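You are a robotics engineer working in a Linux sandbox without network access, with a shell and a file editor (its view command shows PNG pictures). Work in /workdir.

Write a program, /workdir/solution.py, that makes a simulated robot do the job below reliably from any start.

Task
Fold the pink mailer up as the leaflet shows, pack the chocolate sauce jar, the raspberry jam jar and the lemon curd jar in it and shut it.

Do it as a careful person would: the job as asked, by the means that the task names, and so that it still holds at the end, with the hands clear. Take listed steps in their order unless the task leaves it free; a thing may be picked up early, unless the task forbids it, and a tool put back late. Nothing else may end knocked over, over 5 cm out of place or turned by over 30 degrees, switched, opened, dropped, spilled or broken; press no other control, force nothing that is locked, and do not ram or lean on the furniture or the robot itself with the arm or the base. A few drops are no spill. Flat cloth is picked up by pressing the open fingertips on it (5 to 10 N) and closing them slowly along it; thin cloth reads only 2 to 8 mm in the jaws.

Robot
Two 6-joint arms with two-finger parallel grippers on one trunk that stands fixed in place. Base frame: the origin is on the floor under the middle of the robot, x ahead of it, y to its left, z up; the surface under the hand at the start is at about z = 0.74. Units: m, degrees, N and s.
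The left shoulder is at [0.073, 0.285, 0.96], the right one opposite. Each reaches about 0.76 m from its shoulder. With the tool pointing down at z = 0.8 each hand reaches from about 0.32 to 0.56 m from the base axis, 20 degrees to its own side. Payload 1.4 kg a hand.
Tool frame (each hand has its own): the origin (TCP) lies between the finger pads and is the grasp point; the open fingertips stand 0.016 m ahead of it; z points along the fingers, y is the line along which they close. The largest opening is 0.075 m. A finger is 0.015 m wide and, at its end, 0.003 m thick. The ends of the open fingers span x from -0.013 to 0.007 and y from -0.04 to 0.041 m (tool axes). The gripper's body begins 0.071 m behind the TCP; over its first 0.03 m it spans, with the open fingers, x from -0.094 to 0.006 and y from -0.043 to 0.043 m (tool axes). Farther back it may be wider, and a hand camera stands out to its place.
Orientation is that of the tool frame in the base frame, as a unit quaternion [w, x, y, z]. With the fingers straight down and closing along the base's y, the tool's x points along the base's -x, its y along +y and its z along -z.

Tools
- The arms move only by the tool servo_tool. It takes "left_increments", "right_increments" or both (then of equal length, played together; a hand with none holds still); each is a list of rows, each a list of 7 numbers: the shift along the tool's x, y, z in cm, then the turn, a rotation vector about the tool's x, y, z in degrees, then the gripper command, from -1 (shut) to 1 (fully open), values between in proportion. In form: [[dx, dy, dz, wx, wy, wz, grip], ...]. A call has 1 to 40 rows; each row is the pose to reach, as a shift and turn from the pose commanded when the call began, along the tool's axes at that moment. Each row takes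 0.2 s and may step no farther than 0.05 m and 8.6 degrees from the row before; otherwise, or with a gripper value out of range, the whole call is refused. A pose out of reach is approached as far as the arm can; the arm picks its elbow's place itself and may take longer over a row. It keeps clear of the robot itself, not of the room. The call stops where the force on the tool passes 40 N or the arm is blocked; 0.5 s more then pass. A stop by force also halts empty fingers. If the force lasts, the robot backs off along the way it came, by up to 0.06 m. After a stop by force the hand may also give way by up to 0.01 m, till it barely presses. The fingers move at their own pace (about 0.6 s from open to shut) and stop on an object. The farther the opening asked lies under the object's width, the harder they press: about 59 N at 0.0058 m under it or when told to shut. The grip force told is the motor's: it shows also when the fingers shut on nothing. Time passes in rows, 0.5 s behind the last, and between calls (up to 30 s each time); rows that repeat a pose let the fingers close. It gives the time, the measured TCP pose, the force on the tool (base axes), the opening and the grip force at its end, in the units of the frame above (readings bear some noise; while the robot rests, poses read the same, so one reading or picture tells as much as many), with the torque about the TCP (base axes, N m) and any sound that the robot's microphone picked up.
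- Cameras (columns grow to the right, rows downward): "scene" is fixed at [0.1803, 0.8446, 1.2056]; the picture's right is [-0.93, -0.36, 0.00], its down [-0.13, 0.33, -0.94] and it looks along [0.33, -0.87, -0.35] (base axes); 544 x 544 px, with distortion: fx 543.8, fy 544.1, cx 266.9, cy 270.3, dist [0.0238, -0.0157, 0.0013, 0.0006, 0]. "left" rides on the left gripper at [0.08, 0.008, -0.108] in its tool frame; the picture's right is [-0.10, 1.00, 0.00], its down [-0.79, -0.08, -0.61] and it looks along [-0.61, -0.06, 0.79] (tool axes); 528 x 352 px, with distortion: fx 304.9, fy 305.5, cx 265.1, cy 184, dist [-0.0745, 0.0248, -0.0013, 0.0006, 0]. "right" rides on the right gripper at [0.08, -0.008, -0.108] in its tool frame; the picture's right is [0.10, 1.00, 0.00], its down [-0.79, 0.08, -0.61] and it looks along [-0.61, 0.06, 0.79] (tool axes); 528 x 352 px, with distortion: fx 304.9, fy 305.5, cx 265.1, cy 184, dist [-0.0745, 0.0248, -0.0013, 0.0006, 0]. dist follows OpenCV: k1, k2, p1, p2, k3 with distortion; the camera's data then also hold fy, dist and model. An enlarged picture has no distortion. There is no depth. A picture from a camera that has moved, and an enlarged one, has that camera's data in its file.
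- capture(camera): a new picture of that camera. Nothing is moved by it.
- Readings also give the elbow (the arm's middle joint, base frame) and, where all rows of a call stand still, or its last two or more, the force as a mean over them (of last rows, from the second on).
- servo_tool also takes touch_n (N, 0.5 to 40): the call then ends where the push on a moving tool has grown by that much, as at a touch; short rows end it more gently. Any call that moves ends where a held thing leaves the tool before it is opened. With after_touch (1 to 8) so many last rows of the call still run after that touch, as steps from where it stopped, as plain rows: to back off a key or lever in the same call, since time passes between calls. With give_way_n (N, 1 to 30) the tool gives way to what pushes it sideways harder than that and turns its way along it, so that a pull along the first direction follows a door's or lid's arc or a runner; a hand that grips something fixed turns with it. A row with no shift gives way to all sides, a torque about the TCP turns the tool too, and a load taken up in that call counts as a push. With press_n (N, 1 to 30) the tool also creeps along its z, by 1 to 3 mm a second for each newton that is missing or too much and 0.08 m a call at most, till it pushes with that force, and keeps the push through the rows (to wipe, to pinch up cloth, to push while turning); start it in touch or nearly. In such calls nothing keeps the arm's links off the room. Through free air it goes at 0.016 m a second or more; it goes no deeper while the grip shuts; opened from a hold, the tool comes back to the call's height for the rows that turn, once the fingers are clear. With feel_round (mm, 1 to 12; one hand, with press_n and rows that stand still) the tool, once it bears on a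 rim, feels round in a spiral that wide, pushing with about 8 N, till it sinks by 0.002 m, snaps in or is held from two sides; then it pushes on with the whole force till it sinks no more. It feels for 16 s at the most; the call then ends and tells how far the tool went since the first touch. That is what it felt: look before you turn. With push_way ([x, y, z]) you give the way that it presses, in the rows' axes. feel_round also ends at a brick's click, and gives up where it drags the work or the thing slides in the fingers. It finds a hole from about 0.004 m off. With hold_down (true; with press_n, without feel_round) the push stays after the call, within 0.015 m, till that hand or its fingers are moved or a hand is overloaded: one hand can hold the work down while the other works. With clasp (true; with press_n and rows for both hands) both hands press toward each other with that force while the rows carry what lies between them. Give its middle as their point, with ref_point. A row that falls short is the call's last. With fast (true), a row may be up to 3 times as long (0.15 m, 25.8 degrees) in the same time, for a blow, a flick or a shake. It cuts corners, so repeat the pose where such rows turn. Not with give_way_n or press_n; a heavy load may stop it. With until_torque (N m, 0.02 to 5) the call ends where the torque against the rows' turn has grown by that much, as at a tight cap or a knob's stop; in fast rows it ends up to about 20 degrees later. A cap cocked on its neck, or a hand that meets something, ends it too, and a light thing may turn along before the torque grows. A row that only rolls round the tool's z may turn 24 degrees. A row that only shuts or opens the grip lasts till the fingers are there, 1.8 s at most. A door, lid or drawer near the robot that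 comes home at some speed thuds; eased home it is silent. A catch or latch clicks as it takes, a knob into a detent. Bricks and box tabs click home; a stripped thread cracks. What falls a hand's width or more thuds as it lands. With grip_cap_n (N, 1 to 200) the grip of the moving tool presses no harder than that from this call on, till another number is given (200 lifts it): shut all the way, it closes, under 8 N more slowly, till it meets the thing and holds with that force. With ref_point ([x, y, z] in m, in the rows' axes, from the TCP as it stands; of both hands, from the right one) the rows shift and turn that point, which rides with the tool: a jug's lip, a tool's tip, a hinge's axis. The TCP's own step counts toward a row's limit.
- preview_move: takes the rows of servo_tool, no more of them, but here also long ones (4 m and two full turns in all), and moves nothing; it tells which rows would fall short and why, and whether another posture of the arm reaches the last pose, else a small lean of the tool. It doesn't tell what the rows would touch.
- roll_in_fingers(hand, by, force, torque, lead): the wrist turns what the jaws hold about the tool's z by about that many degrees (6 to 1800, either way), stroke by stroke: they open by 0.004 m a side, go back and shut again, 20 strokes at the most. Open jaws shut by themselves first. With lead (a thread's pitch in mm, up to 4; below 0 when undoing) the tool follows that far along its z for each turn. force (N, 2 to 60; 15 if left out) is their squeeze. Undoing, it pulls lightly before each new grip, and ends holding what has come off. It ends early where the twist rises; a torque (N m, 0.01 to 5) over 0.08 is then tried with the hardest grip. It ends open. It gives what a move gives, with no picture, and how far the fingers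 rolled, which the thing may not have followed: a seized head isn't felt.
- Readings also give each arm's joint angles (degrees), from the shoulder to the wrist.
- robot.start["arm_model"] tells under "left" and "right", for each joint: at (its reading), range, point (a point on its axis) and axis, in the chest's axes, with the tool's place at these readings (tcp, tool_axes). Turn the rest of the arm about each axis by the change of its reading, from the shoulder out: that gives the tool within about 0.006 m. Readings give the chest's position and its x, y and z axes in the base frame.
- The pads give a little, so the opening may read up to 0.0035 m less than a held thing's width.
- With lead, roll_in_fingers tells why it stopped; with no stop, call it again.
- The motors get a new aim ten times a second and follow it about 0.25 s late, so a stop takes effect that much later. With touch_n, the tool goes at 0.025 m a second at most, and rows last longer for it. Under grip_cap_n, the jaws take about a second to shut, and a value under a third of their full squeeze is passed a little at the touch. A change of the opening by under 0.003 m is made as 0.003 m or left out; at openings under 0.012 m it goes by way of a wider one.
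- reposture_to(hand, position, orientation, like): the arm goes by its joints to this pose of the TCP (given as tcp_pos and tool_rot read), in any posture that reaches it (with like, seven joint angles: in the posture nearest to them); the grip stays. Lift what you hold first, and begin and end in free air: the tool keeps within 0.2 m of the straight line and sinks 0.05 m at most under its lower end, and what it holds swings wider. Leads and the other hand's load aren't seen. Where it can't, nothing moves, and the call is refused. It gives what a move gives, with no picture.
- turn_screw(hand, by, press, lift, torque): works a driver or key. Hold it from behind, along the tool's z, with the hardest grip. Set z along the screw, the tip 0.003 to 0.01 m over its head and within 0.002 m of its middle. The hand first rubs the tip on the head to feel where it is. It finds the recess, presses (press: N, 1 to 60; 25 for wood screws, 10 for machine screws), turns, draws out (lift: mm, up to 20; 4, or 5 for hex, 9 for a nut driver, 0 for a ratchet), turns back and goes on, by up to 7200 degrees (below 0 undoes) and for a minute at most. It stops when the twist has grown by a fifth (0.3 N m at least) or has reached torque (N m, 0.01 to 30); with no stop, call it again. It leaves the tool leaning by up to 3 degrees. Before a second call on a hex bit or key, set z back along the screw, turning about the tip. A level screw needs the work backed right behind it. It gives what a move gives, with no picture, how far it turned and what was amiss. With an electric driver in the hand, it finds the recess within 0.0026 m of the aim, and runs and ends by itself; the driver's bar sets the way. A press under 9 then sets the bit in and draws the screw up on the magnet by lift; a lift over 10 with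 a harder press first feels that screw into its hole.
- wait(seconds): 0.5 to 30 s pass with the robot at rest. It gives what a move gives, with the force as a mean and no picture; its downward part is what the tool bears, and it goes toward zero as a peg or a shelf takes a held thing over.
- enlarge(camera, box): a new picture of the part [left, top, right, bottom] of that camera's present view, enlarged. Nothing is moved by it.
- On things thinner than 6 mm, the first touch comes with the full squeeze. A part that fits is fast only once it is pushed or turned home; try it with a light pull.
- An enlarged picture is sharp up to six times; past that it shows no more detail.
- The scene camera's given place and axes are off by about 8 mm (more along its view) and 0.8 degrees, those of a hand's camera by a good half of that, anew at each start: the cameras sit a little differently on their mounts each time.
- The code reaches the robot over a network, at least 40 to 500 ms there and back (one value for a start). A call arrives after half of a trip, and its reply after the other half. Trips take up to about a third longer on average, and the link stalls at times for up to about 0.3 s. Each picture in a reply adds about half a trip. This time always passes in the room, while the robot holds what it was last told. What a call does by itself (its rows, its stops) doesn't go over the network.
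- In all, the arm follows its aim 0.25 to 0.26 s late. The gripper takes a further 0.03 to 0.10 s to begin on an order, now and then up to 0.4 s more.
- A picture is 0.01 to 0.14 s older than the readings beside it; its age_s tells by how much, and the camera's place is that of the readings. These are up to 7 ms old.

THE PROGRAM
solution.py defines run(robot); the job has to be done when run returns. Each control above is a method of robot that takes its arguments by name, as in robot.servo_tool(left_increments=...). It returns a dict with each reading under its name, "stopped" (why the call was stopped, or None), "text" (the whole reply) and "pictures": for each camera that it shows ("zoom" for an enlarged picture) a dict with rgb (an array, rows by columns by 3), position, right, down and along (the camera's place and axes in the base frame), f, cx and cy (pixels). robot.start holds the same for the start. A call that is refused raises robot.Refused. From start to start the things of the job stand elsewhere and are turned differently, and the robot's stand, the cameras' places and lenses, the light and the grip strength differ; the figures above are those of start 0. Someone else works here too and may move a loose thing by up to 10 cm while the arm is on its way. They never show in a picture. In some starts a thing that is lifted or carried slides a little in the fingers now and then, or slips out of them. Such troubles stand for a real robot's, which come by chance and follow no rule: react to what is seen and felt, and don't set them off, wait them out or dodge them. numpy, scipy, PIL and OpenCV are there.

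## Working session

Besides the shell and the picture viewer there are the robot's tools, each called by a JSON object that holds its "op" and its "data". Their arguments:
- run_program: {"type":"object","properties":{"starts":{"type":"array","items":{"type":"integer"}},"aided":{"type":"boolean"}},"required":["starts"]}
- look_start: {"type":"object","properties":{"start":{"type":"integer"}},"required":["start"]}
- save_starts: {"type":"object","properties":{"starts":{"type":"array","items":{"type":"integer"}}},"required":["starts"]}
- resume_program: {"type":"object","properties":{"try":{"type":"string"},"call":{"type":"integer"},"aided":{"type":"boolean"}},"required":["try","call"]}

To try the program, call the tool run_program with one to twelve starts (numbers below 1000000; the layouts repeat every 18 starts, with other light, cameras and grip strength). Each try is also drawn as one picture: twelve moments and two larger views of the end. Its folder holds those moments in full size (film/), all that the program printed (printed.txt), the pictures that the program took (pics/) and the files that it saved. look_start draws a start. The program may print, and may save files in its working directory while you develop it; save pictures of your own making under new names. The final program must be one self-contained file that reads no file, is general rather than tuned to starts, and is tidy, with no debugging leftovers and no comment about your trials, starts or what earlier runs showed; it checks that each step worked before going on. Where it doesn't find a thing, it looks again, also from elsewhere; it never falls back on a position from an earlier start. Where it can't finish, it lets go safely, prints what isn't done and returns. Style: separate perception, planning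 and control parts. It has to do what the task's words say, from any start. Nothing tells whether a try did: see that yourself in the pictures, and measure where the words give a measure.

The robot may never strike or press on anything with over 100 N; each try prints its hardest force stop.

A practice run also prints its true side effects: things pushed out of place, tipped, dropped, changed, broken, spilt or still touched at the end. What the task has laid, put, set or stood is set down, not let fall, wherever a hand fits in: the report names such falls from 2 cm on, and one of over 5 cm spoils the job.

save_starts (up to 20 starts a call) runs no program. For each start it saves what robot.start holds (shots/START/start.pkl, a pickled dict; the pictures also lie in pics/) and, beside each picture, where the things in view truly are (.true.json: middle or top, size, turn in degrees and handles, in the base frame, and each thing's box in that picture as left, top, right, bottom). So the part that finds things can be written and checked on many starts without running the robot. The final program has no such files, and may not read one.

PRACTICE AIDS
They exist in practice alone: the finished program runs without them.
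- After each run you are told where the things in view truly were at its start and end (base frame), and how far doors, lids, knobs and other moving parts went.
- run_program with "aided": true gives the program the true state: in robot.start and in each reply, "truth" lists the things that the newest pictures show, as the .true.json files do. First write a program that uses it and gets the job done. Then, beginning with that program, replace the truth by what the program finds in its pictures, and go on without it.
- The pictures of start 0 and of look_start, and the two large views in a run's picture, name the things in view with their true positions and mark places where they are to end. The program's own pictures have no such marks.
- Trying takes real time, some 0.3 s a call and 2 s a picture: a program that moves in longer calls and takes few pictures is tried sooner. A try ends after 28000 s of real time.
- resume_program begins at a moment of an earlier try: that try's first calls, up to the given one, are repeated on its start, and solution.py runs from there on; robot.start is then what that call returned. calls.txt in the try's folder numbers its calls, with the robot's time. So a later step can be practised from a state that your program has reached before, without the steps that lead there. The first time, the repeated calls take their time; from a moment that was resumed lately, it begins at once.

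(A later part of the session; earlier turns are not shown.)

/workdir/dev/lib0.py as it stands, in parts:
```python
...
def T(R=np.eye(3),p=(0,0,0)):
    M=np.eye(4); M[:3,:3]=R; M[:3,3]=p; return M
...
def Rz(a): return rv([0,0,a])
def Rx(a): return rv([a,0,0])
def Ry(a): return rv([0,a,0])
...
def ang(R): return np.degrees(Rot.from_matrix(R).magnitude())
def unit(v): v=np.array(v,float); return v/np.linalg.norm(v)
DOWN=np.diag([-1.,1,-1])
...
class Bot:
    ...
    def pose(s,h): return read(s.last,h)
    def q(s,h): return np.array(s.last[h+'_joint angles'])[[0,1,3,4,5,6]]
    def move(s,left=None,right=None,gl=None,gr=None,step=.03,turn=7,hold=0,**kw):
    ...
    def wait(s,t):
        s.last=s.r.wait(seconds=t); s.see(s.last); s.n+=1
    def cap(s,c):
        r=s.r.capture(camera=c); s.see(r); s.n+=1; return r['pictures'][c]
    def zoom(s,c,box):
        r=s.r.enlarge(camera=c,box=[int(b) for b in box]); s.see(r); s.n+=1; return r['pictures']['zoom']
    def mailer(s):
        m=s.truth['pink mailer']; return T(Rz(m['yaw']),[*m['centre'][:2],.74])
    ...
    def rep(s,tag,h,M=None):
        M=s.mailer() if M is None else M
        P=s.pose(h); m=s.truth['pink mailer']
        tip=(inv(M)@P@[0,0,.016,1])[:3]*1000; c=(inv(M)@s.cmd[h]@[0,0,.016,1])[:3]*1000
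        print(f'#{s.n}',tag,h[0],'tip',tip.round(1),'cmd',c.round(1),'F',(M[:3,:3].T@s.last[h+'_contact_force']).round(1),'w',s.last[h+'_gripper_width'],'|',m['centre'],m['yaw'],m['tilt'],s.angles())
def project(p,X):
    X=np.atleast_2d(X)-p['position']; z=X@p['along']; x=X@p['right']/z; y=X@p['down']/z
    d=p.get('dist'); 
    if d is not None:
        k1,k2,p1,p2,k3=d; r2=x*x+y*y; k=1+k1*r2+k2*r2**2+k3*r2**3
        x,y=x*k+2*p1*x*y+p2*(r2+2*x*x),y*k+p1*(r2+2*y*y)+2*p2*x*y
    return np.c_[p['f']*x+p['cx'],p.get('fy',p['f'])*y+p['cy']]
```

{"op": "run_program", "data": {"starts": [16], "aided": true}}

```text
start 16: the program ran to its end; ended at 7 s after 10 calls; force stops 0; side effects: none; picture: runs/004_start16/film.png
truly, at the start (base frame, m): pink mailer middle [0.295, -0.053, 0.741], turned -69.0 degrees; chocolate sauce jar middle [0.397, -0.354, 0.759], turned 111.0 degrees; pink mailer inside top [0.299, -0.051, 0.743], turned -69.0 degrees; raspberry jam jar middle [0.487, 0.166, 0.759], turned 23.0 degrees; lemon curd jar middle [0.531, -0.318, 0.759], turned -153.0 degrees; pink mailer left outer wall middle [0.246, 0.073, 0.741], turned to -0.0 degrees (shut 90.0, open 0.0); pink mailer right inner wall middle [0.369, -0.243, 0.741], turned to 0.0 degrees (shut 90.0, open 0.0); pink mailer left wall top middle [0.233, 0.106, 0.741], turned to 0.0 degrees (shut 90.0, open 0.0); pink mailer left back ear middle [0.33, 0.095, 0.741], turned to 0.0 degrees (shut 90.0, open 0.0); pink mailer right wall top middle [0.357, -0.211, 0.741], turned to 0.0 degrees (shut 90.0, open 0.0); pink mailer left inner wall middle [0.221, 0.138, 0.741], turned to 0.0 degrees (shut 90.0, open 0.0); pink mailer left front ear middle [0.169, 0.032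, 0.741], turned to -0.0 degrees (shut 90.0, open 0.0); pink mailer right outer wall middle [0.344, -0.178, 0.741], turned to -0.0 degrees (shut 90.0, open 0.0); pink mailer back wall middle [0.377, -0.02, 0.741], turned to -0.0 degrees (shut 90.0, open 0.0); pink mailer right front ear middle [0.26, -0.201, 0.741], turned to -0.0 degrees (shut 90.0, open 0.0); pink mailer front wall middle [0.213, -0.085, 0.741], turned to 0.0 degrees (shut 90.0, open 0.0)
truly, at the end (base frame, m): pink mailer middle [0.295, -0.053, 0.741], turned -69.0 degrees; chocolate sauce jar middle [0.397, -0.354, 0.759], turned 111.0 degrees; pink mailer inside top [0.299, -0.051, 0.743], turned -69.0 degrees; raspberry jam jar middle [0.487, 0.166, 0.759], turned 23.0 degrees; lemon curd jar middle [0.531, -0.318, 0.759], turned -153.0 degrees; pink mailer right inner wall middle [0.369, -0.243, 0.741], turned to 0.0 degrees (shut 90.0, open 0.0); pink mailer right front ear middle [0.26, -0.201, 0.741], turned to -0.0 degrees (shut 90.0, open 0.0); pink mailer right wall top middle [0.357, -0.211, 0.741], turned to 0.0 degrees (shut 90.0, open 0.0); pink mailer right outer wall middle [0.344, -0.178, 0.741], turned to -0.0 degrees (shut 90.0, open 0.0); pink mailer left inner wall middle [0.221, 0.138, 0.741], turned to 0.0 degrees (shut 90.0, open 0.0); pink mailer right back ear middle [0.421, -0.137, 0.741], turned to 0.0 degrees (shut 90.0, open 0.0); pink mailer left lid wing middle [0.416, 0.118, 0.741], turned to 0.0 degrees (shut 90.0, open 0.0); pink mailer left wall top middle [0.233, 0.106, 0.741], turned to 0.0 degrees (shut 90.0, open 0.0); pink mailer left back ear middle [0.33, 0.095, 0.741], turned to 0.0 degrees (shut 90.0, open 0.0); pink mailer front wall middle [0.213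, -0.085, 0.741], turned to 0.0 degrees (shut 90.0, open 0.0)
truly, parts that move: pink mailer left outer wall turns from 90 (shut) to 0 (open) degrees: -0 at the start, -0 to -0 on the way, -0 at the end; pink mailer right inner wall turns from 90 (shut) to 0 (open) degrees: 0 at the start, 0 to 0 on the way, 0 at the end; pink mailer left wall top turns from 90 (shut) to 0 (open) degrees: 0 at the start, 0 to 0 on the way, 0 at the end; pink mailer left back ear turns from 90 (shut) to 0 (open) degrees: 0 at the start, 0 to 0 on the way, 0 at the end; pink mailer right wall top turns from 90 (shut) to 0 (open) degrees: 0 at the start, 0 to 0 on the way, 0 at the end; pink mailer left inner wall turns from 90 (shut) to 0 (open) degrees: 0 at the start, 0 to 0 on the way, 0 at the end; pink mailer left front ear turns from 90 (shut) to 0 (open) degrees: -0 at the start, -0 to -0 on the way, -0 at the end; pink mailer right outer wall turns from 90 (shut) to 0 (open) degrees: -0 at the start, -0 to -0 on the way, -0 at the end
```

```bash
cd /workdir; cat > w/rect.py <<'E'
import sys; sys.path.insert(0,'dev')
from lib0 import *
import cv2
out,tr=pickle.load(open('runs/004_start16/z.pkl','rb'))
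m=tr['pink mailer']; M=T(Rz(-68.6),[*m['centre'][:2],.7425])
S=3
xs=np.arange(-260*S,260*S)/S/1000; ys=np.arange(310*S,-140*S,-1)/S/1000
X,Y=np.meshgrid(xs,ys); W=(M@np.stack([X.ravel(),Y.ravel(),0*X.ravel(),1+0*X.ravel()]))[:3].T
im=np.zeros(X.shape+(3,),np.uint8)
for p in out[::-1]:
    u=project(p,W).reshape(X.shape+(2,)).astype(np.float32)
    ok=(u>1).all(2)&(u<542).all(2)
    im[ok]=cv2.remap(p['rgb'],u[...,0],u[...,1],cv2.INTER_CUBIC)[ok]
cv2.imwrite('w/rect.png',im[...,::-1])
E
python3 w/rect.py
```

```text
(no output)
```

View /workdir/w/rect.png

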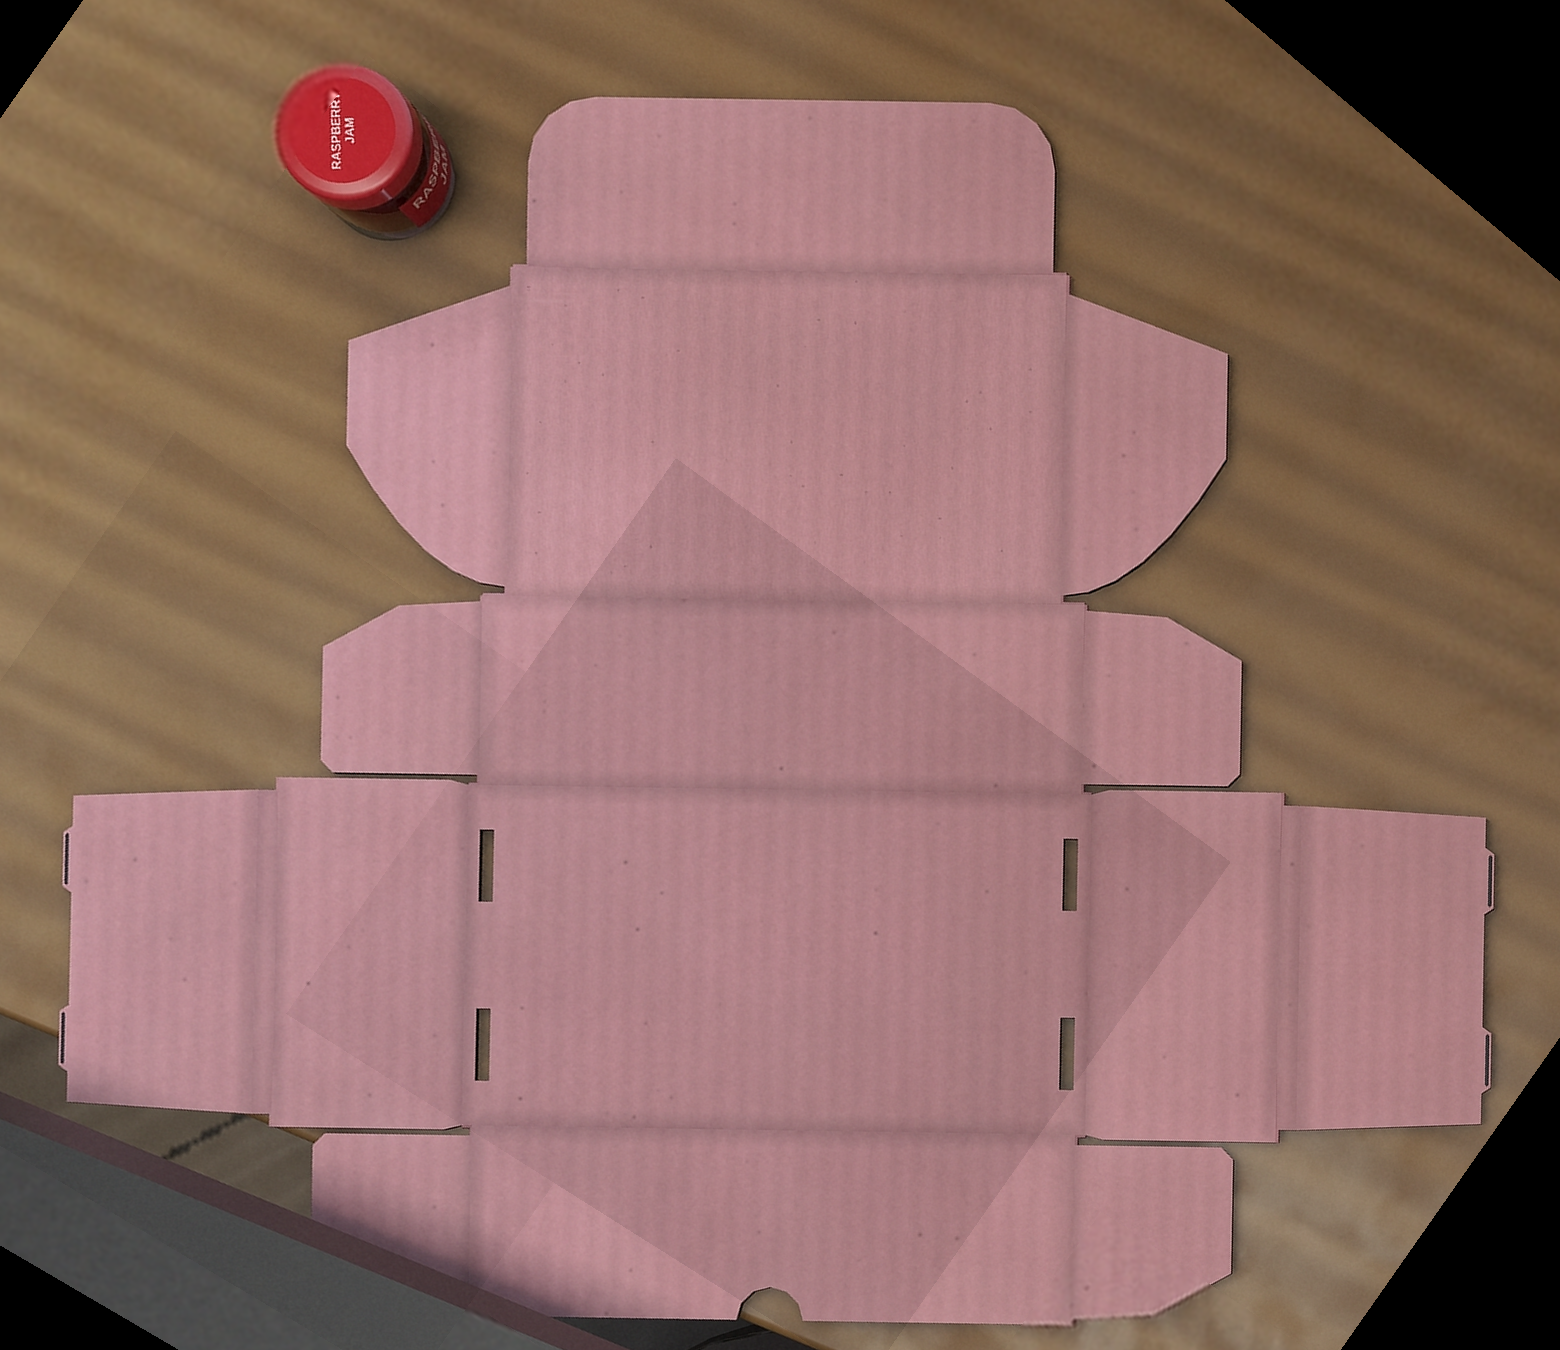

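```bash
cd /workdir; cat > w/rect2.py <<'E'
import cv2,numpy as np
im=cv2.imread('w/rect.png').astype(np.float32)
b,g,r=im[...,0],im[...,1],im[...,2]
m=((b/(g+1)>.93)&(r>1.2*g)&(r>90)&(g>70)).astype(np.uint8)
m=cv2.morphologyEx(m,cv2.MORPH_OPEN,np.ones((2,2),np.uint8))
cs,h=cv2.findContours(m,cv2.RETR_CCOMP,cv2.CHAIN_APPROX_NONE)
a=np.radians(.92);R=np.array([[np.cos(a),np.sin(a)],[np.sin(a),-np.cos(a)]])
for c in sorted(cs,key=cv2.contourArea)[::-1][:8]:
    if cv2.contourArea(c)<500 or c[:,0,1].max()<300: continue
    p=cv2.approxPolyDP(c,1.6,True)[:,0]-[777,959.6]
    print(' '.join('(%.1f,%.1f)'%tuple(q) for q in p@R.T/3.033));print()
E
python3 w/rect2.py
```

```text
(-235.4,38.3) (-234.1,37.7) (-233.4,36.0) (-234.0,35.4) (-233.4,34.4) (-234.0,34.0) (-233.3,32.4) (-234.0,30.7) (-233.3,30.4) (-233.9,30.1) (-233.5,22.8) (-234.2,22.5) (-233.5,21.8) (-235.4,20.2) (-232.8,18.2) (-232.8,-18.4) (-235.8,-20.7) (-234.1,-21.7) (-233.7,-23.7) (-234.4,-24.3) (-233.7,-26.0) (-234.4,-26.3) (-234.3,-28.3) (-233.7,-28.6) (-234.3,-29.0) (-233.9,-36.2) (-234.2,-37.9) (-235.5,-38.2) (-235.5,-39.2) (-233.1,-40.8) (-233.3,-50.0) (-229.3,-51.0) (-166.7,-53.6) (-166.0,-55.2) (-166.3,-57.9) (-108.9,-57.9) (-103.3,-56.2) (-102.6,-57.2) (-100.3,-57.1) (-100.6,-59.8) (-148.4,-60.2) (-152.0,-64.2) (-151.6,-88.0) (-147.9,-89.6) (-146.6,-87.9) (-146.3,-90.2) (-145.6,-90.2) (-146.0,-87.9) (-145.3,-87.5) (-144.0,-88.5) (-144.0,-89.5) (-140.3,-91.1) (-137.0,-91.0) (-136.7,-92.3) (-134.0,-94.3) (-130.4,-93.9) (-130.0,-94.9) (-129.4,-94.5) (-128.4,-95.5) (-126.7,-94.8) (-126.4,-96.1) (-124.8,-95.5) (-122.8,-96.1) (-120.8,-98.0) (-119.8,-98.0) (-119.8,-99.3) (-118.8,-99.0) (-118.4,-100.0) (-111.8,-101.8) (-111.1,-103.8) (-109.5,-102.5) (-107.8,-103.4) (-109.8,-104.4) (-105.2,-104.0) (-106.5,-105.1) (-105.8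,-106.0) (-103.9,-103.7) (-102.8,-104.7) (-101.9,-103.0) (-100.9,-103.0) (-100.9,-104.0) (-100.2,-103.3) (-99.6,-104.3) (-98.2,-104.3) (-94.2,-107.8) (-95.2,-110.1) (-92.5,-111.1) (-90.2,-110.1) (-89.2,-111.0) (-90.9,-111.7) (-89.5,-112.4) (-87.2,-111.7) (-86.6,-112.3) (-87.9,-112.7) (-87.5,-113.3) (-80.2,-116.2) (-78.9,-115.5) (-77.6,-117.1) (-75.0,-115.4) (-74.9,-118.1) (-73.3,-118.7) (-70.3,-118.0) (-68.3,-118.9) (-12.3,-119.0) (-11.0,-117.7) (-10.0,-113.7) (-6.5,-110.0) (-0.6,-108.0) (5.1,-109.5) (9.4,-113.7) (10.8,-119.0) (98.9,-119.2) (100.1,-117.2) (107.4,-117.1) (121.5,-115.2) (125.8,-115.5) (151.3,-101.2) (151.4,-63.3) (147.7,-59.8) (100.2,-59.9) (99.9,-58.2) (100.5,-57.2) (103.1,-56.2) (108.1,-57.8) (166.1,-57.8) (166.7,-53.5) (233.0,-50.5) (232.8,-40.9) (236.1,-38.2) (236.0,-37.6) (235.1,-38.2) (234.1,-37.6) (234.1,-21.4) (234.8,-20.8) (235.5,-21.4) (235.8,-24.4) (235.8,-20.7) (233.1,-18.8) (232.8,18.4) (236.1,20.5) (236.1,21.8) (234.8,20.8) (234.1,21.4) (234.2,37.6) (235.2,37.9) (235.8,36.6) (235.8,38.3) (233.1,40.5) (233.0,50.1) (168.0,53.0) (166.3,53.7) (166.3,57.3) (108.6,57.3) (103.0,55.9) (100.3,56.9) (100.6,59.5) (148.1,59.6) (151.7,63.3) (151.4,100.9) (126.8,114.7) (101.0,116.2) (99.3,119.2) (92.4,119.4) (93.0,121.7) (101.2,122.8) (108.4,125.9) (118.9,133.0) (128.9,143.4) (140.2,158.8) (145.4,167.1) (145.5,201.7) (96.4,219.1) (92.7,221.0) (93.0,226.6) (91.6,227.5) (87.3,228.1) (87.5,262.1) (86.0,269.3) (81.6,276.2) (73.6,281.7) (66.0,283.2) (-64.9,283.1) (-72.8,281.3) (-79.3,276.9) (-84.1,269.9) (-86.0,262.0) (-85.8,228.3) (-86.4,227.7) (-90.0,227.6) (-91.3,226.3) (-91.3,221.0) (-94.2,219.3) (-143.4,202.0) (-144.3,200.0) (-144.5,167.4) (-137.0,155.3) (-126.9,141.9) (-117.5,132.5) (-108.9,126.4) (-99.9,122.6) (-92.0,121.7) (-91.6,119.4) (-98.5,119.0) (-100.1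,116.3) (-125.8,114.6) (-151.0,100.7) (-151.0,63.1) (-147.0,59.2) (-127.6,59.8) (-124.9,59.2) (-124.6,59.9) (-124.3,59.2) (-99.9,59.3) (-99.5,57.0) (-103.4,55.9) (-109.1,57.5) (-165.5,57.2) (-165.7,53.9) (-166.7,52.9) (-232.0,50.2) (-232.6,49.2) (-232.5,41.0) (-233.1,39.7)

(94.3,41.3) (98.9,41.0) (99.0,18.3) (98.3,17.3) (94.4,17.2) (93.7,17.9)

(93.9,-17.7) (98.9,-18.0) (98.9,-38.1) (97.9,-41.8) (93.7,-41.5)

(-97.0,-17.5) (-94.0,-18.1) (-94.0,-40.9) (-95.3,-41.9) (-98.6,-41.9) (-99.3,-39.3) (-98.7,-33.7) (-99.4,-32.1) (-98.7,-31.7) (-99.3,-20.5) (-99.0,-18.2)

(-94.0,41.2) (-93.9,17.8) (-98.2,17.1) (-99.0,27.3) (-98.6,40.8)
```

```bash
cd /workdir
cat > solution.py <<'E'
import sys; sys.path.insert(0,'/workdir/dev')
from lib0 import *
def run(robot):
    b=Bot(robot); M=b.mailer()
    out=[]
    p=robot.start['pictures']['scene']
    pos=np.array([.36,.30,.95])
    d=unit(pos-p['position']); print(d)
    y=-d; z=unit(np.array([0,0,-1])-y*(y@[0,0,-1])); x=np.cross(y,z)
    R=np.c_[x,y,z]
    for RR,g in((R,-1),(R@Rz(90),-1),(R@Rz(90),1)):
        b.move(left=T(RR,pos),gl=g,hold=3)
        P=b.pose('left')
        u=project(p,(P@[0,0,-.08,1])[:3])[0]
        out.append((P,b.zoom('scene',[u[0]-95,u[1]-95,u[0]+95,u[1]+95])))
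        print(b.q('left'),ang(P[:3,:3].T@RR))
        b.cap('left')
    pickle.dump(out,open('z.pkl','wb'))
E
cat > dev/mont.py <<'E'
import sys,glob
from PIL import Image, ImageDraw
# mont.py out cols scale files...
out,cols,sc=sys.argv[1],int(sys.argv[2]),float(sys.argv[3])
fs=sys.argv[4:]; ims=[Image.open(f).convert('RGB') for f in fs]
w=int(max(i.width for i in ims)*sc); h=int(max(i.height for i in ims)*sc)
W=Image.new('RGB',(w*min(cols,len(ims)),h*((len(ims)+cols-1)//cols)))
for j,i in enumerate(ims):
    i=i.resize((int(i.width*sc),int(i.height*sc)),Image.LANCZOS); ImageDraw.Draw(i).text((3,3),fs[j].split('/')[-1][:-4],fill=(255,255,0))
    W.paste(i,((j%cols)*w,(j//cols)*h))
W.save(out)
E
```

```text
(no output)
```

{"op": "run_program", "data": {"starts": [11], "aided": true}}

```text
start 11: the program ran to its end; ended at 8 s after 9 calls; force stops 0; side effects: none; picture: runs/005_start11/film.png
truly, at the start (base frame, m): pink mailer middle [0.348, 0.031, 0.741], turned -81.0 degrees; chocolate sauce jar middle [0.43, -0.247, 0.759], turned -38.0 degrees; pink mailer inside top [0.352, 0.032, 0.743], turned -81.0 degrees; raspberry jam jar middle [0.458, 0.316, 0.759], turned -17.0 degrees; lemon curd jar middle [0.513, -0.184, 0.759], turned 174.0 degrees; pink mailer left outer wall middle [0.327, 0.165, 0.741], turned to -0.0 degrees (shut 90.0, open 0.0); pink mailer left wall top middle [0.322, 0.199, 0.741], turned to 0.0 degrees (shut 90.0, open 0.0); pink mailer left back ear middle [0.414, 0.169, 0.741], turned to 0.0 degrees (shut 90.0, open 0.0); pink mailer left inner wall middle [0.316, 0.233, 0.741], turned to 0.0 degrees (shut 90.0, open 0.0); pink mailer left front ear middle [0.243, 0.141, 0.741], turned to -0.0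 degrees (shut 90.0, open 0.0); pink mailer back wall middle [0.436, 0.045, 0.741], turned to -0.0 degrees (shut 90.0, open 0.0); pink mailer left lid wing middle [0.503, 0.173, 0.741], turned to 0.0 degrees (shut 90.0, open 0.0); pink mailer front wall middle [0.262, 0.018, 0.741], turned to 0.0 degrees (shut 90.0, open 0.0); pink mailer lid middle [0.521, 0.059, 0.741], turned to -0.0 degrees (shut 90.0, open 0.0); pink mailer right back ear middle [0.454, -0.078, 0.741], turned to 0.0 degrees (shut 90.0, open 0.0); pink mailer tuck flap middle [0.602, 0.072, 0.741], turned to -0.0 degrees (shut 90.0, open 0.0)
truly, at the end (base frame, m): pink mailer middle [0.348, 0.031, 0.741], turned -81.0 degrees; chocolate sauce jar middle [0.43, -0.247, 0.759], turned -38.0 degrees; pink mailer inside top [0.352, 0.032, 0.743], turned -81.0 degrees; raspberry jam jar middle [0.458, 0.316, 0.759], turned -17.0 degrees; lemon curd jar middle [0.513, -0.184, 0.759], turned 174.0 degrees; pink mailer left inner wall middle [0.316, 0.233, 0.741], turned to 0.0 degrees (shut 90.0, open 0.0); pink mailer left wall top middle [0.322, 0.199, 0.741], turned to 0.0 degrees (shut 90.0, open 0.0); pink mailer left outer wall middle [0.327, 0.165, 0.741], turned to -0.0 degrees (shut 90.0, open 0.0); pink mailer left back ear middle [0.414, 0.169, 0.741], turned to 0.0 degrees (shut 90.0, open 0.0); pink mailer left lid wing middle [0.503, 0.173, 0.741], turned to 0.0 degrees (shut 90.0, open 0.0); pink mailer left front ear middle [0.243, 0.141, 0.741], turned to -0.0 degrees (shut 90.0, open 0.0); pink mailer back wall middle [0.436, 0.045, 0.741], turned to -0.0 degrees (shut 90.0, open 0.0); pink mailer lid middle [0.521, 0.059, 0.741], turned to -0.0 degrees (shut 90.0, open 0.0);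 pink mailer front wall middle [0.262, 0.018, 0.741], turned to 0.0 degrees (shut 90.0, open 0.0); pink mailer tuck flap middle [0.602, 0.072, 0.741], turned to -0.0 degrees (shut 90.0, open 0.0); pink mailer right inner wall middle [0.381, -0.17, 0.741], turned to 0.0 degrees (shut 90.0, open 0.0)
truly, parts that move: pink mailer left outer wall turns from 90 (shut) to 0 (open) degrees: -0 at the start, -0 to -0 on the way, -0 at the end; pink mailer left wall top turns from 90 (shut) to 0 (open) degrees: 0 at the start, 0 to 0 on the way, 0 at the end; pink mailer left back ear turns from 90 (shut) to 0 (open) degrees: 0 at the start, 0 to 0 on the way, 0 at the end; pink mailer left inner wall turns from 90 (shut) to 0 (open) degrees: 0 at the start, 0 to 0 on the way, 0 at the end; pink mailer left front ear turns from 90 (shut) to 0 (open) degrees: -0 at the start, -0 to -0 on the way, -0 at the end; pink mailer back wall turns from 90 (shut) to 0 (open) degrees: -0 at the start, -0 to -0 on the way, -0 at the end; pink mailer left lid wing turns from 90 (shut) to 0 (open) degrees: 0 at the start, 0 to 0 on the way, 0 at the end; pink mailer front wall turns from 90 (shut) to 0 (open) degrees: 0 at the start, 0 to 0 on the way, 0 at the end
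[ 0.4071 -0.8336 -0.3732]
[  5.8  25.   83.5  83.2 108.4  33.6] 0.3522936929283262
[ 14.9  24.4  89.2  81.4 106.4 -46.5] 0.42959950703232813
[ 15.   24.   89.4  81.3 106.3 -46.8] 0.12555862918926664
```

```bash
cd /workdir; cat > w/g.py <<'E'
import sys; sys.path.insert(0,'dev')
from lib0 import *
import cv2,glob
out=pickle.load(open(sorted(glob.glob('runs/*_start11'))[-1]+'/z.pkl','rb'))
ims=[]
for k,(P,p) in enumerate(out):
    im=np.ascontiguousarray((255*(p['rgb']/255.)**.6).astype(np.uint8))
    for a in range(-10,11,2):
        for z in range(-18,3,2):
            X=[a/100,0,z/100,1] if k==0 else [0,a/100,z/100,1]
            u=project(p,(P@X)[:3])[0]
            cv2.circle(im,(int(u[0]),int(u[1])),3 if a==z==0 else 1,(255,0,0),-1)
    ims.append(im)
cv2.imwrite('w/a.png',np.hstack(ims)[...,::-1])
E
python3 w/g.py
```

```text
(no output)
```

View /workdir/w/a.png

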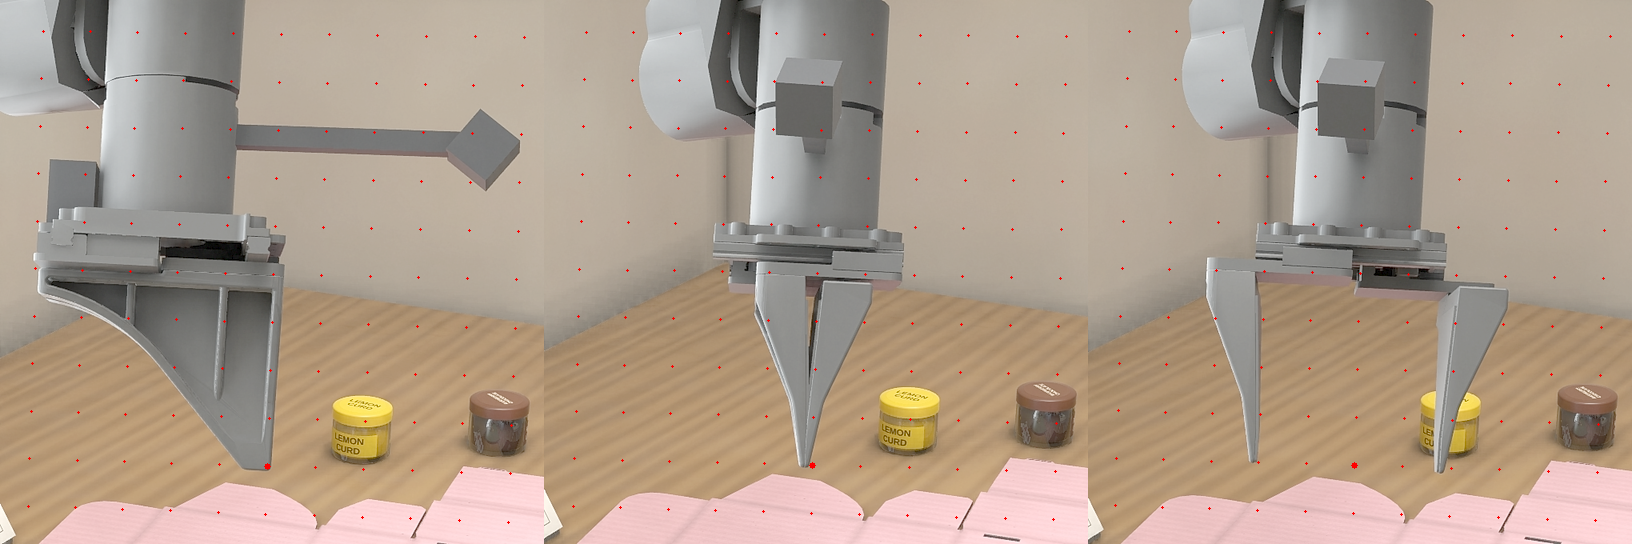

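```bash
cd /workdir
cat >> dev/lib0.py <<'E'
def ori(head,pitch=0,roll=0):
    """head: direction of tool -x (deg from mailer X); pitch>0: fingers point along head (camera goes down); roll>0: fingers point to the left of head"""
    return Rz(head)@Rx(roll)@Ry(-pitch)@DOWN
def tipT(M,p,R,off=(0,0,16)):
    return M@T(R,(np.array(p,float)-R@np.array(off,float))/1000)
E
cat > solution.py <<'E'
import sys; sys.path.insert(0,'/workdir/dev')
from lib0 import *
def run(robot):
    b=Bot(robot); M=b.mailer()
    RL=ori(0,25); RR=ori(180,25)
    b.move(left=tipT(M,[-60,-132,120],RL),right=tipT(M,[75,10,120],RR),gl=-1,gr=-1)
    b.cap('left');b.cap('right')
    b.move(left=tipT(M,[-60,-132,15],RL),right=tipT(M,[75,10,15],RR),step=.015)
    b.rep('above','left');b.rep('above','right'); print(b.q('left'),b.q('right'))
    b.move(left=tipT(M,[-60,-132,-4],RL),right=tipT(M,[75,10,-12],RR),step=.005)
    b.rep('down','left');b.rep('down','right')
    b.cap('left')
    b.move(left=tipT(M,[-60,-114,-3],RL),step=.004); b.rep('in','left')
    b.cap('left')
    def arc(a,r): return tipT(M,[-60,-56.5-r*np.cos(np.radians(a)),1.5+r*np.sin(np.radians(a))],RL)
    for a,r in((10,57),(20,56),(30,55),(45,52),(60,50),(75,48),(90,45)):
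        b.move(left=arc(a,r),step=.004); b.rep(f'arc{a}','left')
        if a in(20,45,90): b.cap('left');b.cap('scene')
    b.move(left=tipT(M,[-60,-130,45],RL),step=.01); b.rep('back','left')
    b.cap('left');b.cap('scene')
    b.wait(5); b.rep('w','left')
    b.wait(20); b.rep('w','left')
E
```

```text
(no output)
```

{"op": "run_program", "data": {"starts": [11], "aided": true}}

```text
start 11: the program ran to its end; ended at 47 s after 26 calls; force stops 1, the hardest at 40 N; side effects: mailer is still touched; picture: runs/006_start11/film.png
truly, at the start (base frame, m): pink mailer middle [0.348, 0.031, 0.741], turned -81.0 degrees; chocolate sauce jar middle [0.43, -0.247, 0.759], turned -38.0 degrees; pink mailer inside top [0.352, 0.032, 0.743], turned -81.0 degrees; raspberry jam jar middle [0.458, 0.316, 0.759], turned -17.0 degrees; lemon curd jar middle [0.513, -0.184, 0.759], turned 174.0 degrees; pink mailer left outer wall middle [0.327, 0.165, 0.741], turned to -0.0 degrees (shut 90.0, open 0.0); pink mailer left wall top middle [0.322, 0.199, 0.741], turned to 0.0 degrees (shut 90.0, open 0.0); pink mailer left back ear middle [0.414, 0.169, 0.741], turned to 0.0 degrees (shut 90.0, open 0.0); pink mailer left inner wall middle [0.316, 0.233, 0.741], turned to 0.0 degrees (shut 90.0, open 0.0); pink mailer left front ear middle [0.243, 0.141, 0.741], turned to -0.0 degrees (shut 90.0, open 0.0); pink mailer back wall middle [0.436, 0.045, 0.741], turned to -0.0 degrees (shut 90.0, open 0.0); pink mailer left lid wing middle [0.503, 0.173, 0.741], turned to 0.0 degrees (shut 90.0, open 0.0); pink mailer front wall middle [0.262, 0.018, 0.741], turned to 0.0 degrees (shut 90.0, open 0.0); pink mailer lid middle [0.521, 0.059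, 0.741], turned to -0.0 degrees (shut 90.0, open 0.0); pink mailer right back ear middle [0.454, -0.078, 0.741], turned to 0.0 degrees (shut 90.0, open 0.0); pink mailer tuck flap middle [0.602, 0.072, 0.741], turned to -0.0 degrees (shut 90.0, open 0.0)
truly, at the end (base frame, m): pink mailer middle [0.35, 0.032, 0.741], turned -81.0 degrees; chocolate sauce jar middle [0.43, -0.247, 0.759], turned -38.0 degrees; pink mailer inside top [0.354, 0.032, 0.743], turned -81.0 degrees; raspberry jam jar middle [0.458, 0.316, 0.759], turned -17.0 degrees; lemon curd jar middle [0.513, -0.184, 0.759], turned 174.0 degrees; pink mailer right outer wall middle [0.371, -0.102, 0.741], turned to 0.0 degrees (shut 90.0, open 0.0); pink mailer right wall top middle [0.376, -0.136, 0.741], turned to -0.0 degrees (shut 90.0, open 0.0); pink mailer right back ear middle [0.455, -0.078, 0.742], turned to 0.0 degrees (shut 90.0, open 0.0); pink mailer left front ear middle [0.246, 0.142, 0.741], turned to -0.0 degrees (shut 90.0, open 0.0); pink mailer front wall middle [0.264, 0.019, 0.741], turned to 0.0 degrees (shut 90.0, open 0.0); pink mailer right front ear middle [0.284, -0.105, 0.741], turned to 0.0 degrees (shut 90.0, open 0.0); pink mailer back wall middle [0.437, 0.045, 0.741], turned to -0.0 degrees (shut 90.0, open 0.0); pink mailer right inner wall middle [0.381, -0.17, 0.741], turned to -0.0 degrees (shut 90.0, open 0.0); pink mailer left outer wall middle [0.33, 0.165, 0.741], turned to -0.0 degrees (shut 90.0, open 0.0); pink mailer right lid wing middle [0.541, -0.055, 0.741], turned to 0.0 degrees (shut 90.0, open 0.0); pink mailer left wall top middle [0.324, 0.2, 0.741], turned to 0.0 degrees (shut 90.0, open 0.0)
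truly, parts that move: pink mailer left outer wall turns from 90 (shut) to 0 (open) degrees: -0 at the start, -0 to -0 on the way, -0 at the end; pink mailer left wall top turns from 90 (shut) to 0 (open) degrees: 0 at the start, 0 to 0 on the way, 0 at the end; pink mailer left back ear turns from 90 (shut) to 0 (open) degrees: 0 at the start, 0 to 0 on the way, 0 at the end; pink mailer left inner wall turns from 90 (shut) to 0 (open) degrees: 0 at the start, 0 to 0 on the way, -0 at the end; pink mailer left front ear turns from 90 (shut) to 0 (open) degrees: -0 at the start, -0 to -0 on the way, -0 at the end; pink mailer back wall turns from 90 (shut) to 0 (open) degrees: -0 at the start, -0 to -0 on the way, -0 at the end; pink mailer left lid wing turns from 90 (shut) to 0 (open) degrees: 0 at the start, 0 to 0 on the way, 0 at the end; pink mailer front wall turns from 90 (shut) to 0 (open) degrees: 0 at the start, 0 to 0 on the way, 0 at the end
#4 above l tip [ -60.2 -132.    16.1] cmd [ -60. -132.   15.] F [ 0.5 -0.5  1.1] w 0.0 | [0.348, 0.031, 0.741] -81.0 0 
#4 above r tip [75.2 10.2 16.7] cmd [75. 10. 15.] F [-0.2  0.3  0.5] w 0.0 | [0.348, 0.031, 0.741] -81.0 0 
[ 53.7  11.4 149.   -3.2  79.  -24.9] [ 35.2  36.  107.3  24.8  68.1 -61.5]
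STOP stopped in row 5 (left hand): the force on the tool passed its limit at 40 N (the readings are from after the stop); the commanded pose is now the measured one
#5 down l tip [ -60.1 -132.4    2.7] cmd [ -60.1 -132.4    2.7] F [-0.7 -0.2 -0.2] w 0.0 | [0.348, 0.031, 0.741] -81.0 0 
#5 down r tip [75.2 11.2  4.3] cmd [75.2 11.2  4.3] F [-0.   0.5 -0.3] w 0.0 | [0.348, 0.031, 0.741] -81.0 0 
   > ['stops so far: 1, the hardest at 40 N']
#7 in l tip [ -60.9 -129.8    2.1] cmd [ -60. -114.   -3.] F [-3.4 -5.1 12.1] w 0.0 | [0.348, 0.031, 0.741] -81.0 0 
   > ['stops so far: 1, the hardest at 40 N']
#9 arc10 l tip [ -59.7 -118.4    9.8] cmd [ -59.3 -114.8   11.4] F [ 0.2 -0.6 -1. ] w 0.0 | [0.35, 0.032, 0.742] -81.0 0 
   > ['stops so far: 1, the hardest at 40 N']
#10 arc20 l tip [ -60.4 -114.2   18.5] cmd [ -59.3 -111.3   20.7] F [ 0.1 -1.1 -1. ] w 0.0 | [0.35, 0.032, 0.742] -81.0 0 
   > ['stops so far: 1, the hardest at 40 N']
#13 arc30 l tip [ -60.6 -107.6   27.2] cmd [ -59.3 -106.3   29. ] F [-0.3 -1.  -0.7] w 0.0 | [0.35, 0.032, 0.742] -81.0 0 
   > ['stops so far: 1, the hardest at 40 N']
#14 arc45 l tip [-60.6 -97.1  35.7] cmd [-59.3 -95.4  38.3] F [-0.3 -0.6 -0.3] w 0.0 | [0.35, 0.032, 0.742] -81.0 0 
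   > ['stops so far: 1, the hardest at 40 N']
#17 arc60 l tip [-59.8 -85.9  43.1] cmd [-59.3 -83.6  44.8] F [-0.6 -0.2  0.1] w 0.0 | [0.35, 0.032, 0.742] -81.0 0 
   > ['stops so far: 1, the hardest at 40 N']
#18 arc75 l tip [-59.4 -71.7  48. ] cmd [-59.3 -71.1  47.9] F [-0.3 -0.2  0.5] w 0.0 | [0.35, 0.032, 0.742] -81.0 0 
   > ['stops so far: 1, the hardest at 40 N']
#19 arc90 l tip [-58.2 -59.3  46.7] cmd [-59.3 -58.6  46.5] F [-1.1 -0.7 -0.2] w 0.0 | [0.35, 0.032, 0.742] -81.0 0 
   > ['stops so far: 1, the hardest at 40 N']
#22 back l tip [ -59.3 -132.2   44.3] cmd [ -59.3 -132.1   45. ] F [ 0.1 -0.1  0.9] w 0.0 | [0.35, 0.032, 0.742] -81.0 0 
#25 w l tip [ -59.4 -132.3   44.3] cmd [ -59.3 -132.1   45. ] F [-0.  -0.2 -0.2] w 0.0 | [0.35, 0.032, 0.741] -81.0 0 
#26 w l tip [ -59.5 -132.5   44.3] cmd [ -59.3 -132.1   45. ] F [ 0.8 -0.5 -0.9] w 0.0 | [0.35, 0.032, 0.741] -81.0 0
```

```bash
cd /workdir; d=$(ls -d runs/*/ | tail -1); cat $d/printed.txt; python3 dev/mont.py w/a.png 4 0.75 $(ls $d/pics/*.png | tail -n +4)
```

```text
#4 above l tip [ -60.2 -132.    16.1] cmd [ -60. -132.   15.] F [ 0.5 -0.5  1.1] w 0.0 | [0.348, 0.031, 0.741] -81.0 0 
#4 above r tip [75.2 10.2 16.7] cmd [75. 10. 15.] F [-0.2  0.3  0.5] w 0.0 | [0.348, 0.031, 0.741] -81.0 0 
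[ 53.7  11.4 149.   -3.2  79.  -24.9] [ 35.2  36.  107.3  24.8  68.1 -61.5]
STOP stopped in row 5 (left hand): the force on the tool passed its limit at 40 N (the readings are from after the stop); the commanded pose is now the measured one
#5 down l tip [ -60.1 -132.4    2.7] cmd [ -60.1 -132.4    2.7] F [-0.7 -0.2 -0.2] w 0.0 | [0.348, 0.031, 0.741] -81.0 0 
#5 down r tip [75.2 11.2  4.3] cmd [75.2 11.2  4.3] F [-0.   0.5 -0.3] w 0.0 | [0.348, 0.031, 0.741] -81.0 0 
   > ['stops so far: 1, the hardest at 40 N']
#7 in l tip [ -60.9 -129.8    2.1] cmd [ -60. -114.   -3.] F [-3.4 -5.1 12.1] w 0.0 | [0.348, 0.031, 0.741] -81.0 0 
   > ['stops so far: 1, the hardest at 40 N']
#9 arc10 l tip [ -59.7 -118.4    9.8] cmd [ -59.3 -114.8   11.4] F [ 0.2 -0.6 -1. ] w 0.0 | [0.35, 0.032, 0.742] -81.0 0 
   > ['stops so far: 1, the hardest at 40 N']
#10 arc20 l tip [ -60.4 -114.2   18.5] cmd [ -59.3 -111.3   20.7] F [ 0.1 -1.1 -1. ] w 0.0 | [0.35, 0.032, 0.742] -81.0 0 
   > ['stops so far: 1, the hardest at 40 N']
#13 arc30 l tip [ -60.6 -107.6   27.2] cmd [ -59.3 -106.3   29. ] F [-0.3 -1.  -0.7] w 0.0 | [0.35, 0.032, 0.742] -81.0 0 
   > ['stops so far: 1, the hardest at 40 N']
#14 arc45 l tip [-60.6 -97.1  35.7] cmd [-59.3 -95.4  38.3] F [-0.3 -0.6 -0.3] w 0.0 | [0.35, 0.032, 0.742] -81.0 0 
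   > ['stops so far: 1, the hardest at 40 N']
#17 arc60 l tip [-59.8 -85.9  43.1] cmd [-59.3 -83.6  44.8] F [-0.6 -0.2  0.1] w 0.0 | [0.35, 0.032, 0.742] -81.0 0 
   > ['stops so far: 1, the hardest at 40 N']
#18 arc75 l tip [-59.4 -71.7  48. ] cmd [-59.3 -71.1  47.9] F [-0.3 -0.2  0.5] w 0.0 | [0.35, 0.032, 0.742] -81.0 0 
   > ['stops so far: 1, the hardest at 40 N']
#19 arc90 l tip [-58.2 -59.3  46.7] cmd [-59.3 -58.6  46.5] F [-1.1 -0.7 -0.2] w 0.0 | [0.35, 0.032, 0.742] -81.0 0 
   > ['stops so far: 1, the hardest at 40 N']
#22 back l tip [ -59.3 -132.2   44.3] cmd [ -59.3 -132.1   45. ] F [ 0.1 -0.1  0.9] w 0.0 | [0.35, 0.032, 0.742] -81.0 0 
#25 w l tip [ -59.4 -132.3   44.3] cmd [ -59.3 -132.1   45. ] F [-0.  -0.2 -0.2] w 0.0 | [0.35, 0.032, 0.741] -81.0 0 
#26 w l tip [ -59.5 -132.5   44.3] cmd [ -59.3 -132.1   45. ] F [ 0.8 -0.5 -0.9] w 0.0 | [0.35, 0.032, 0.741] -81.0 0 
```

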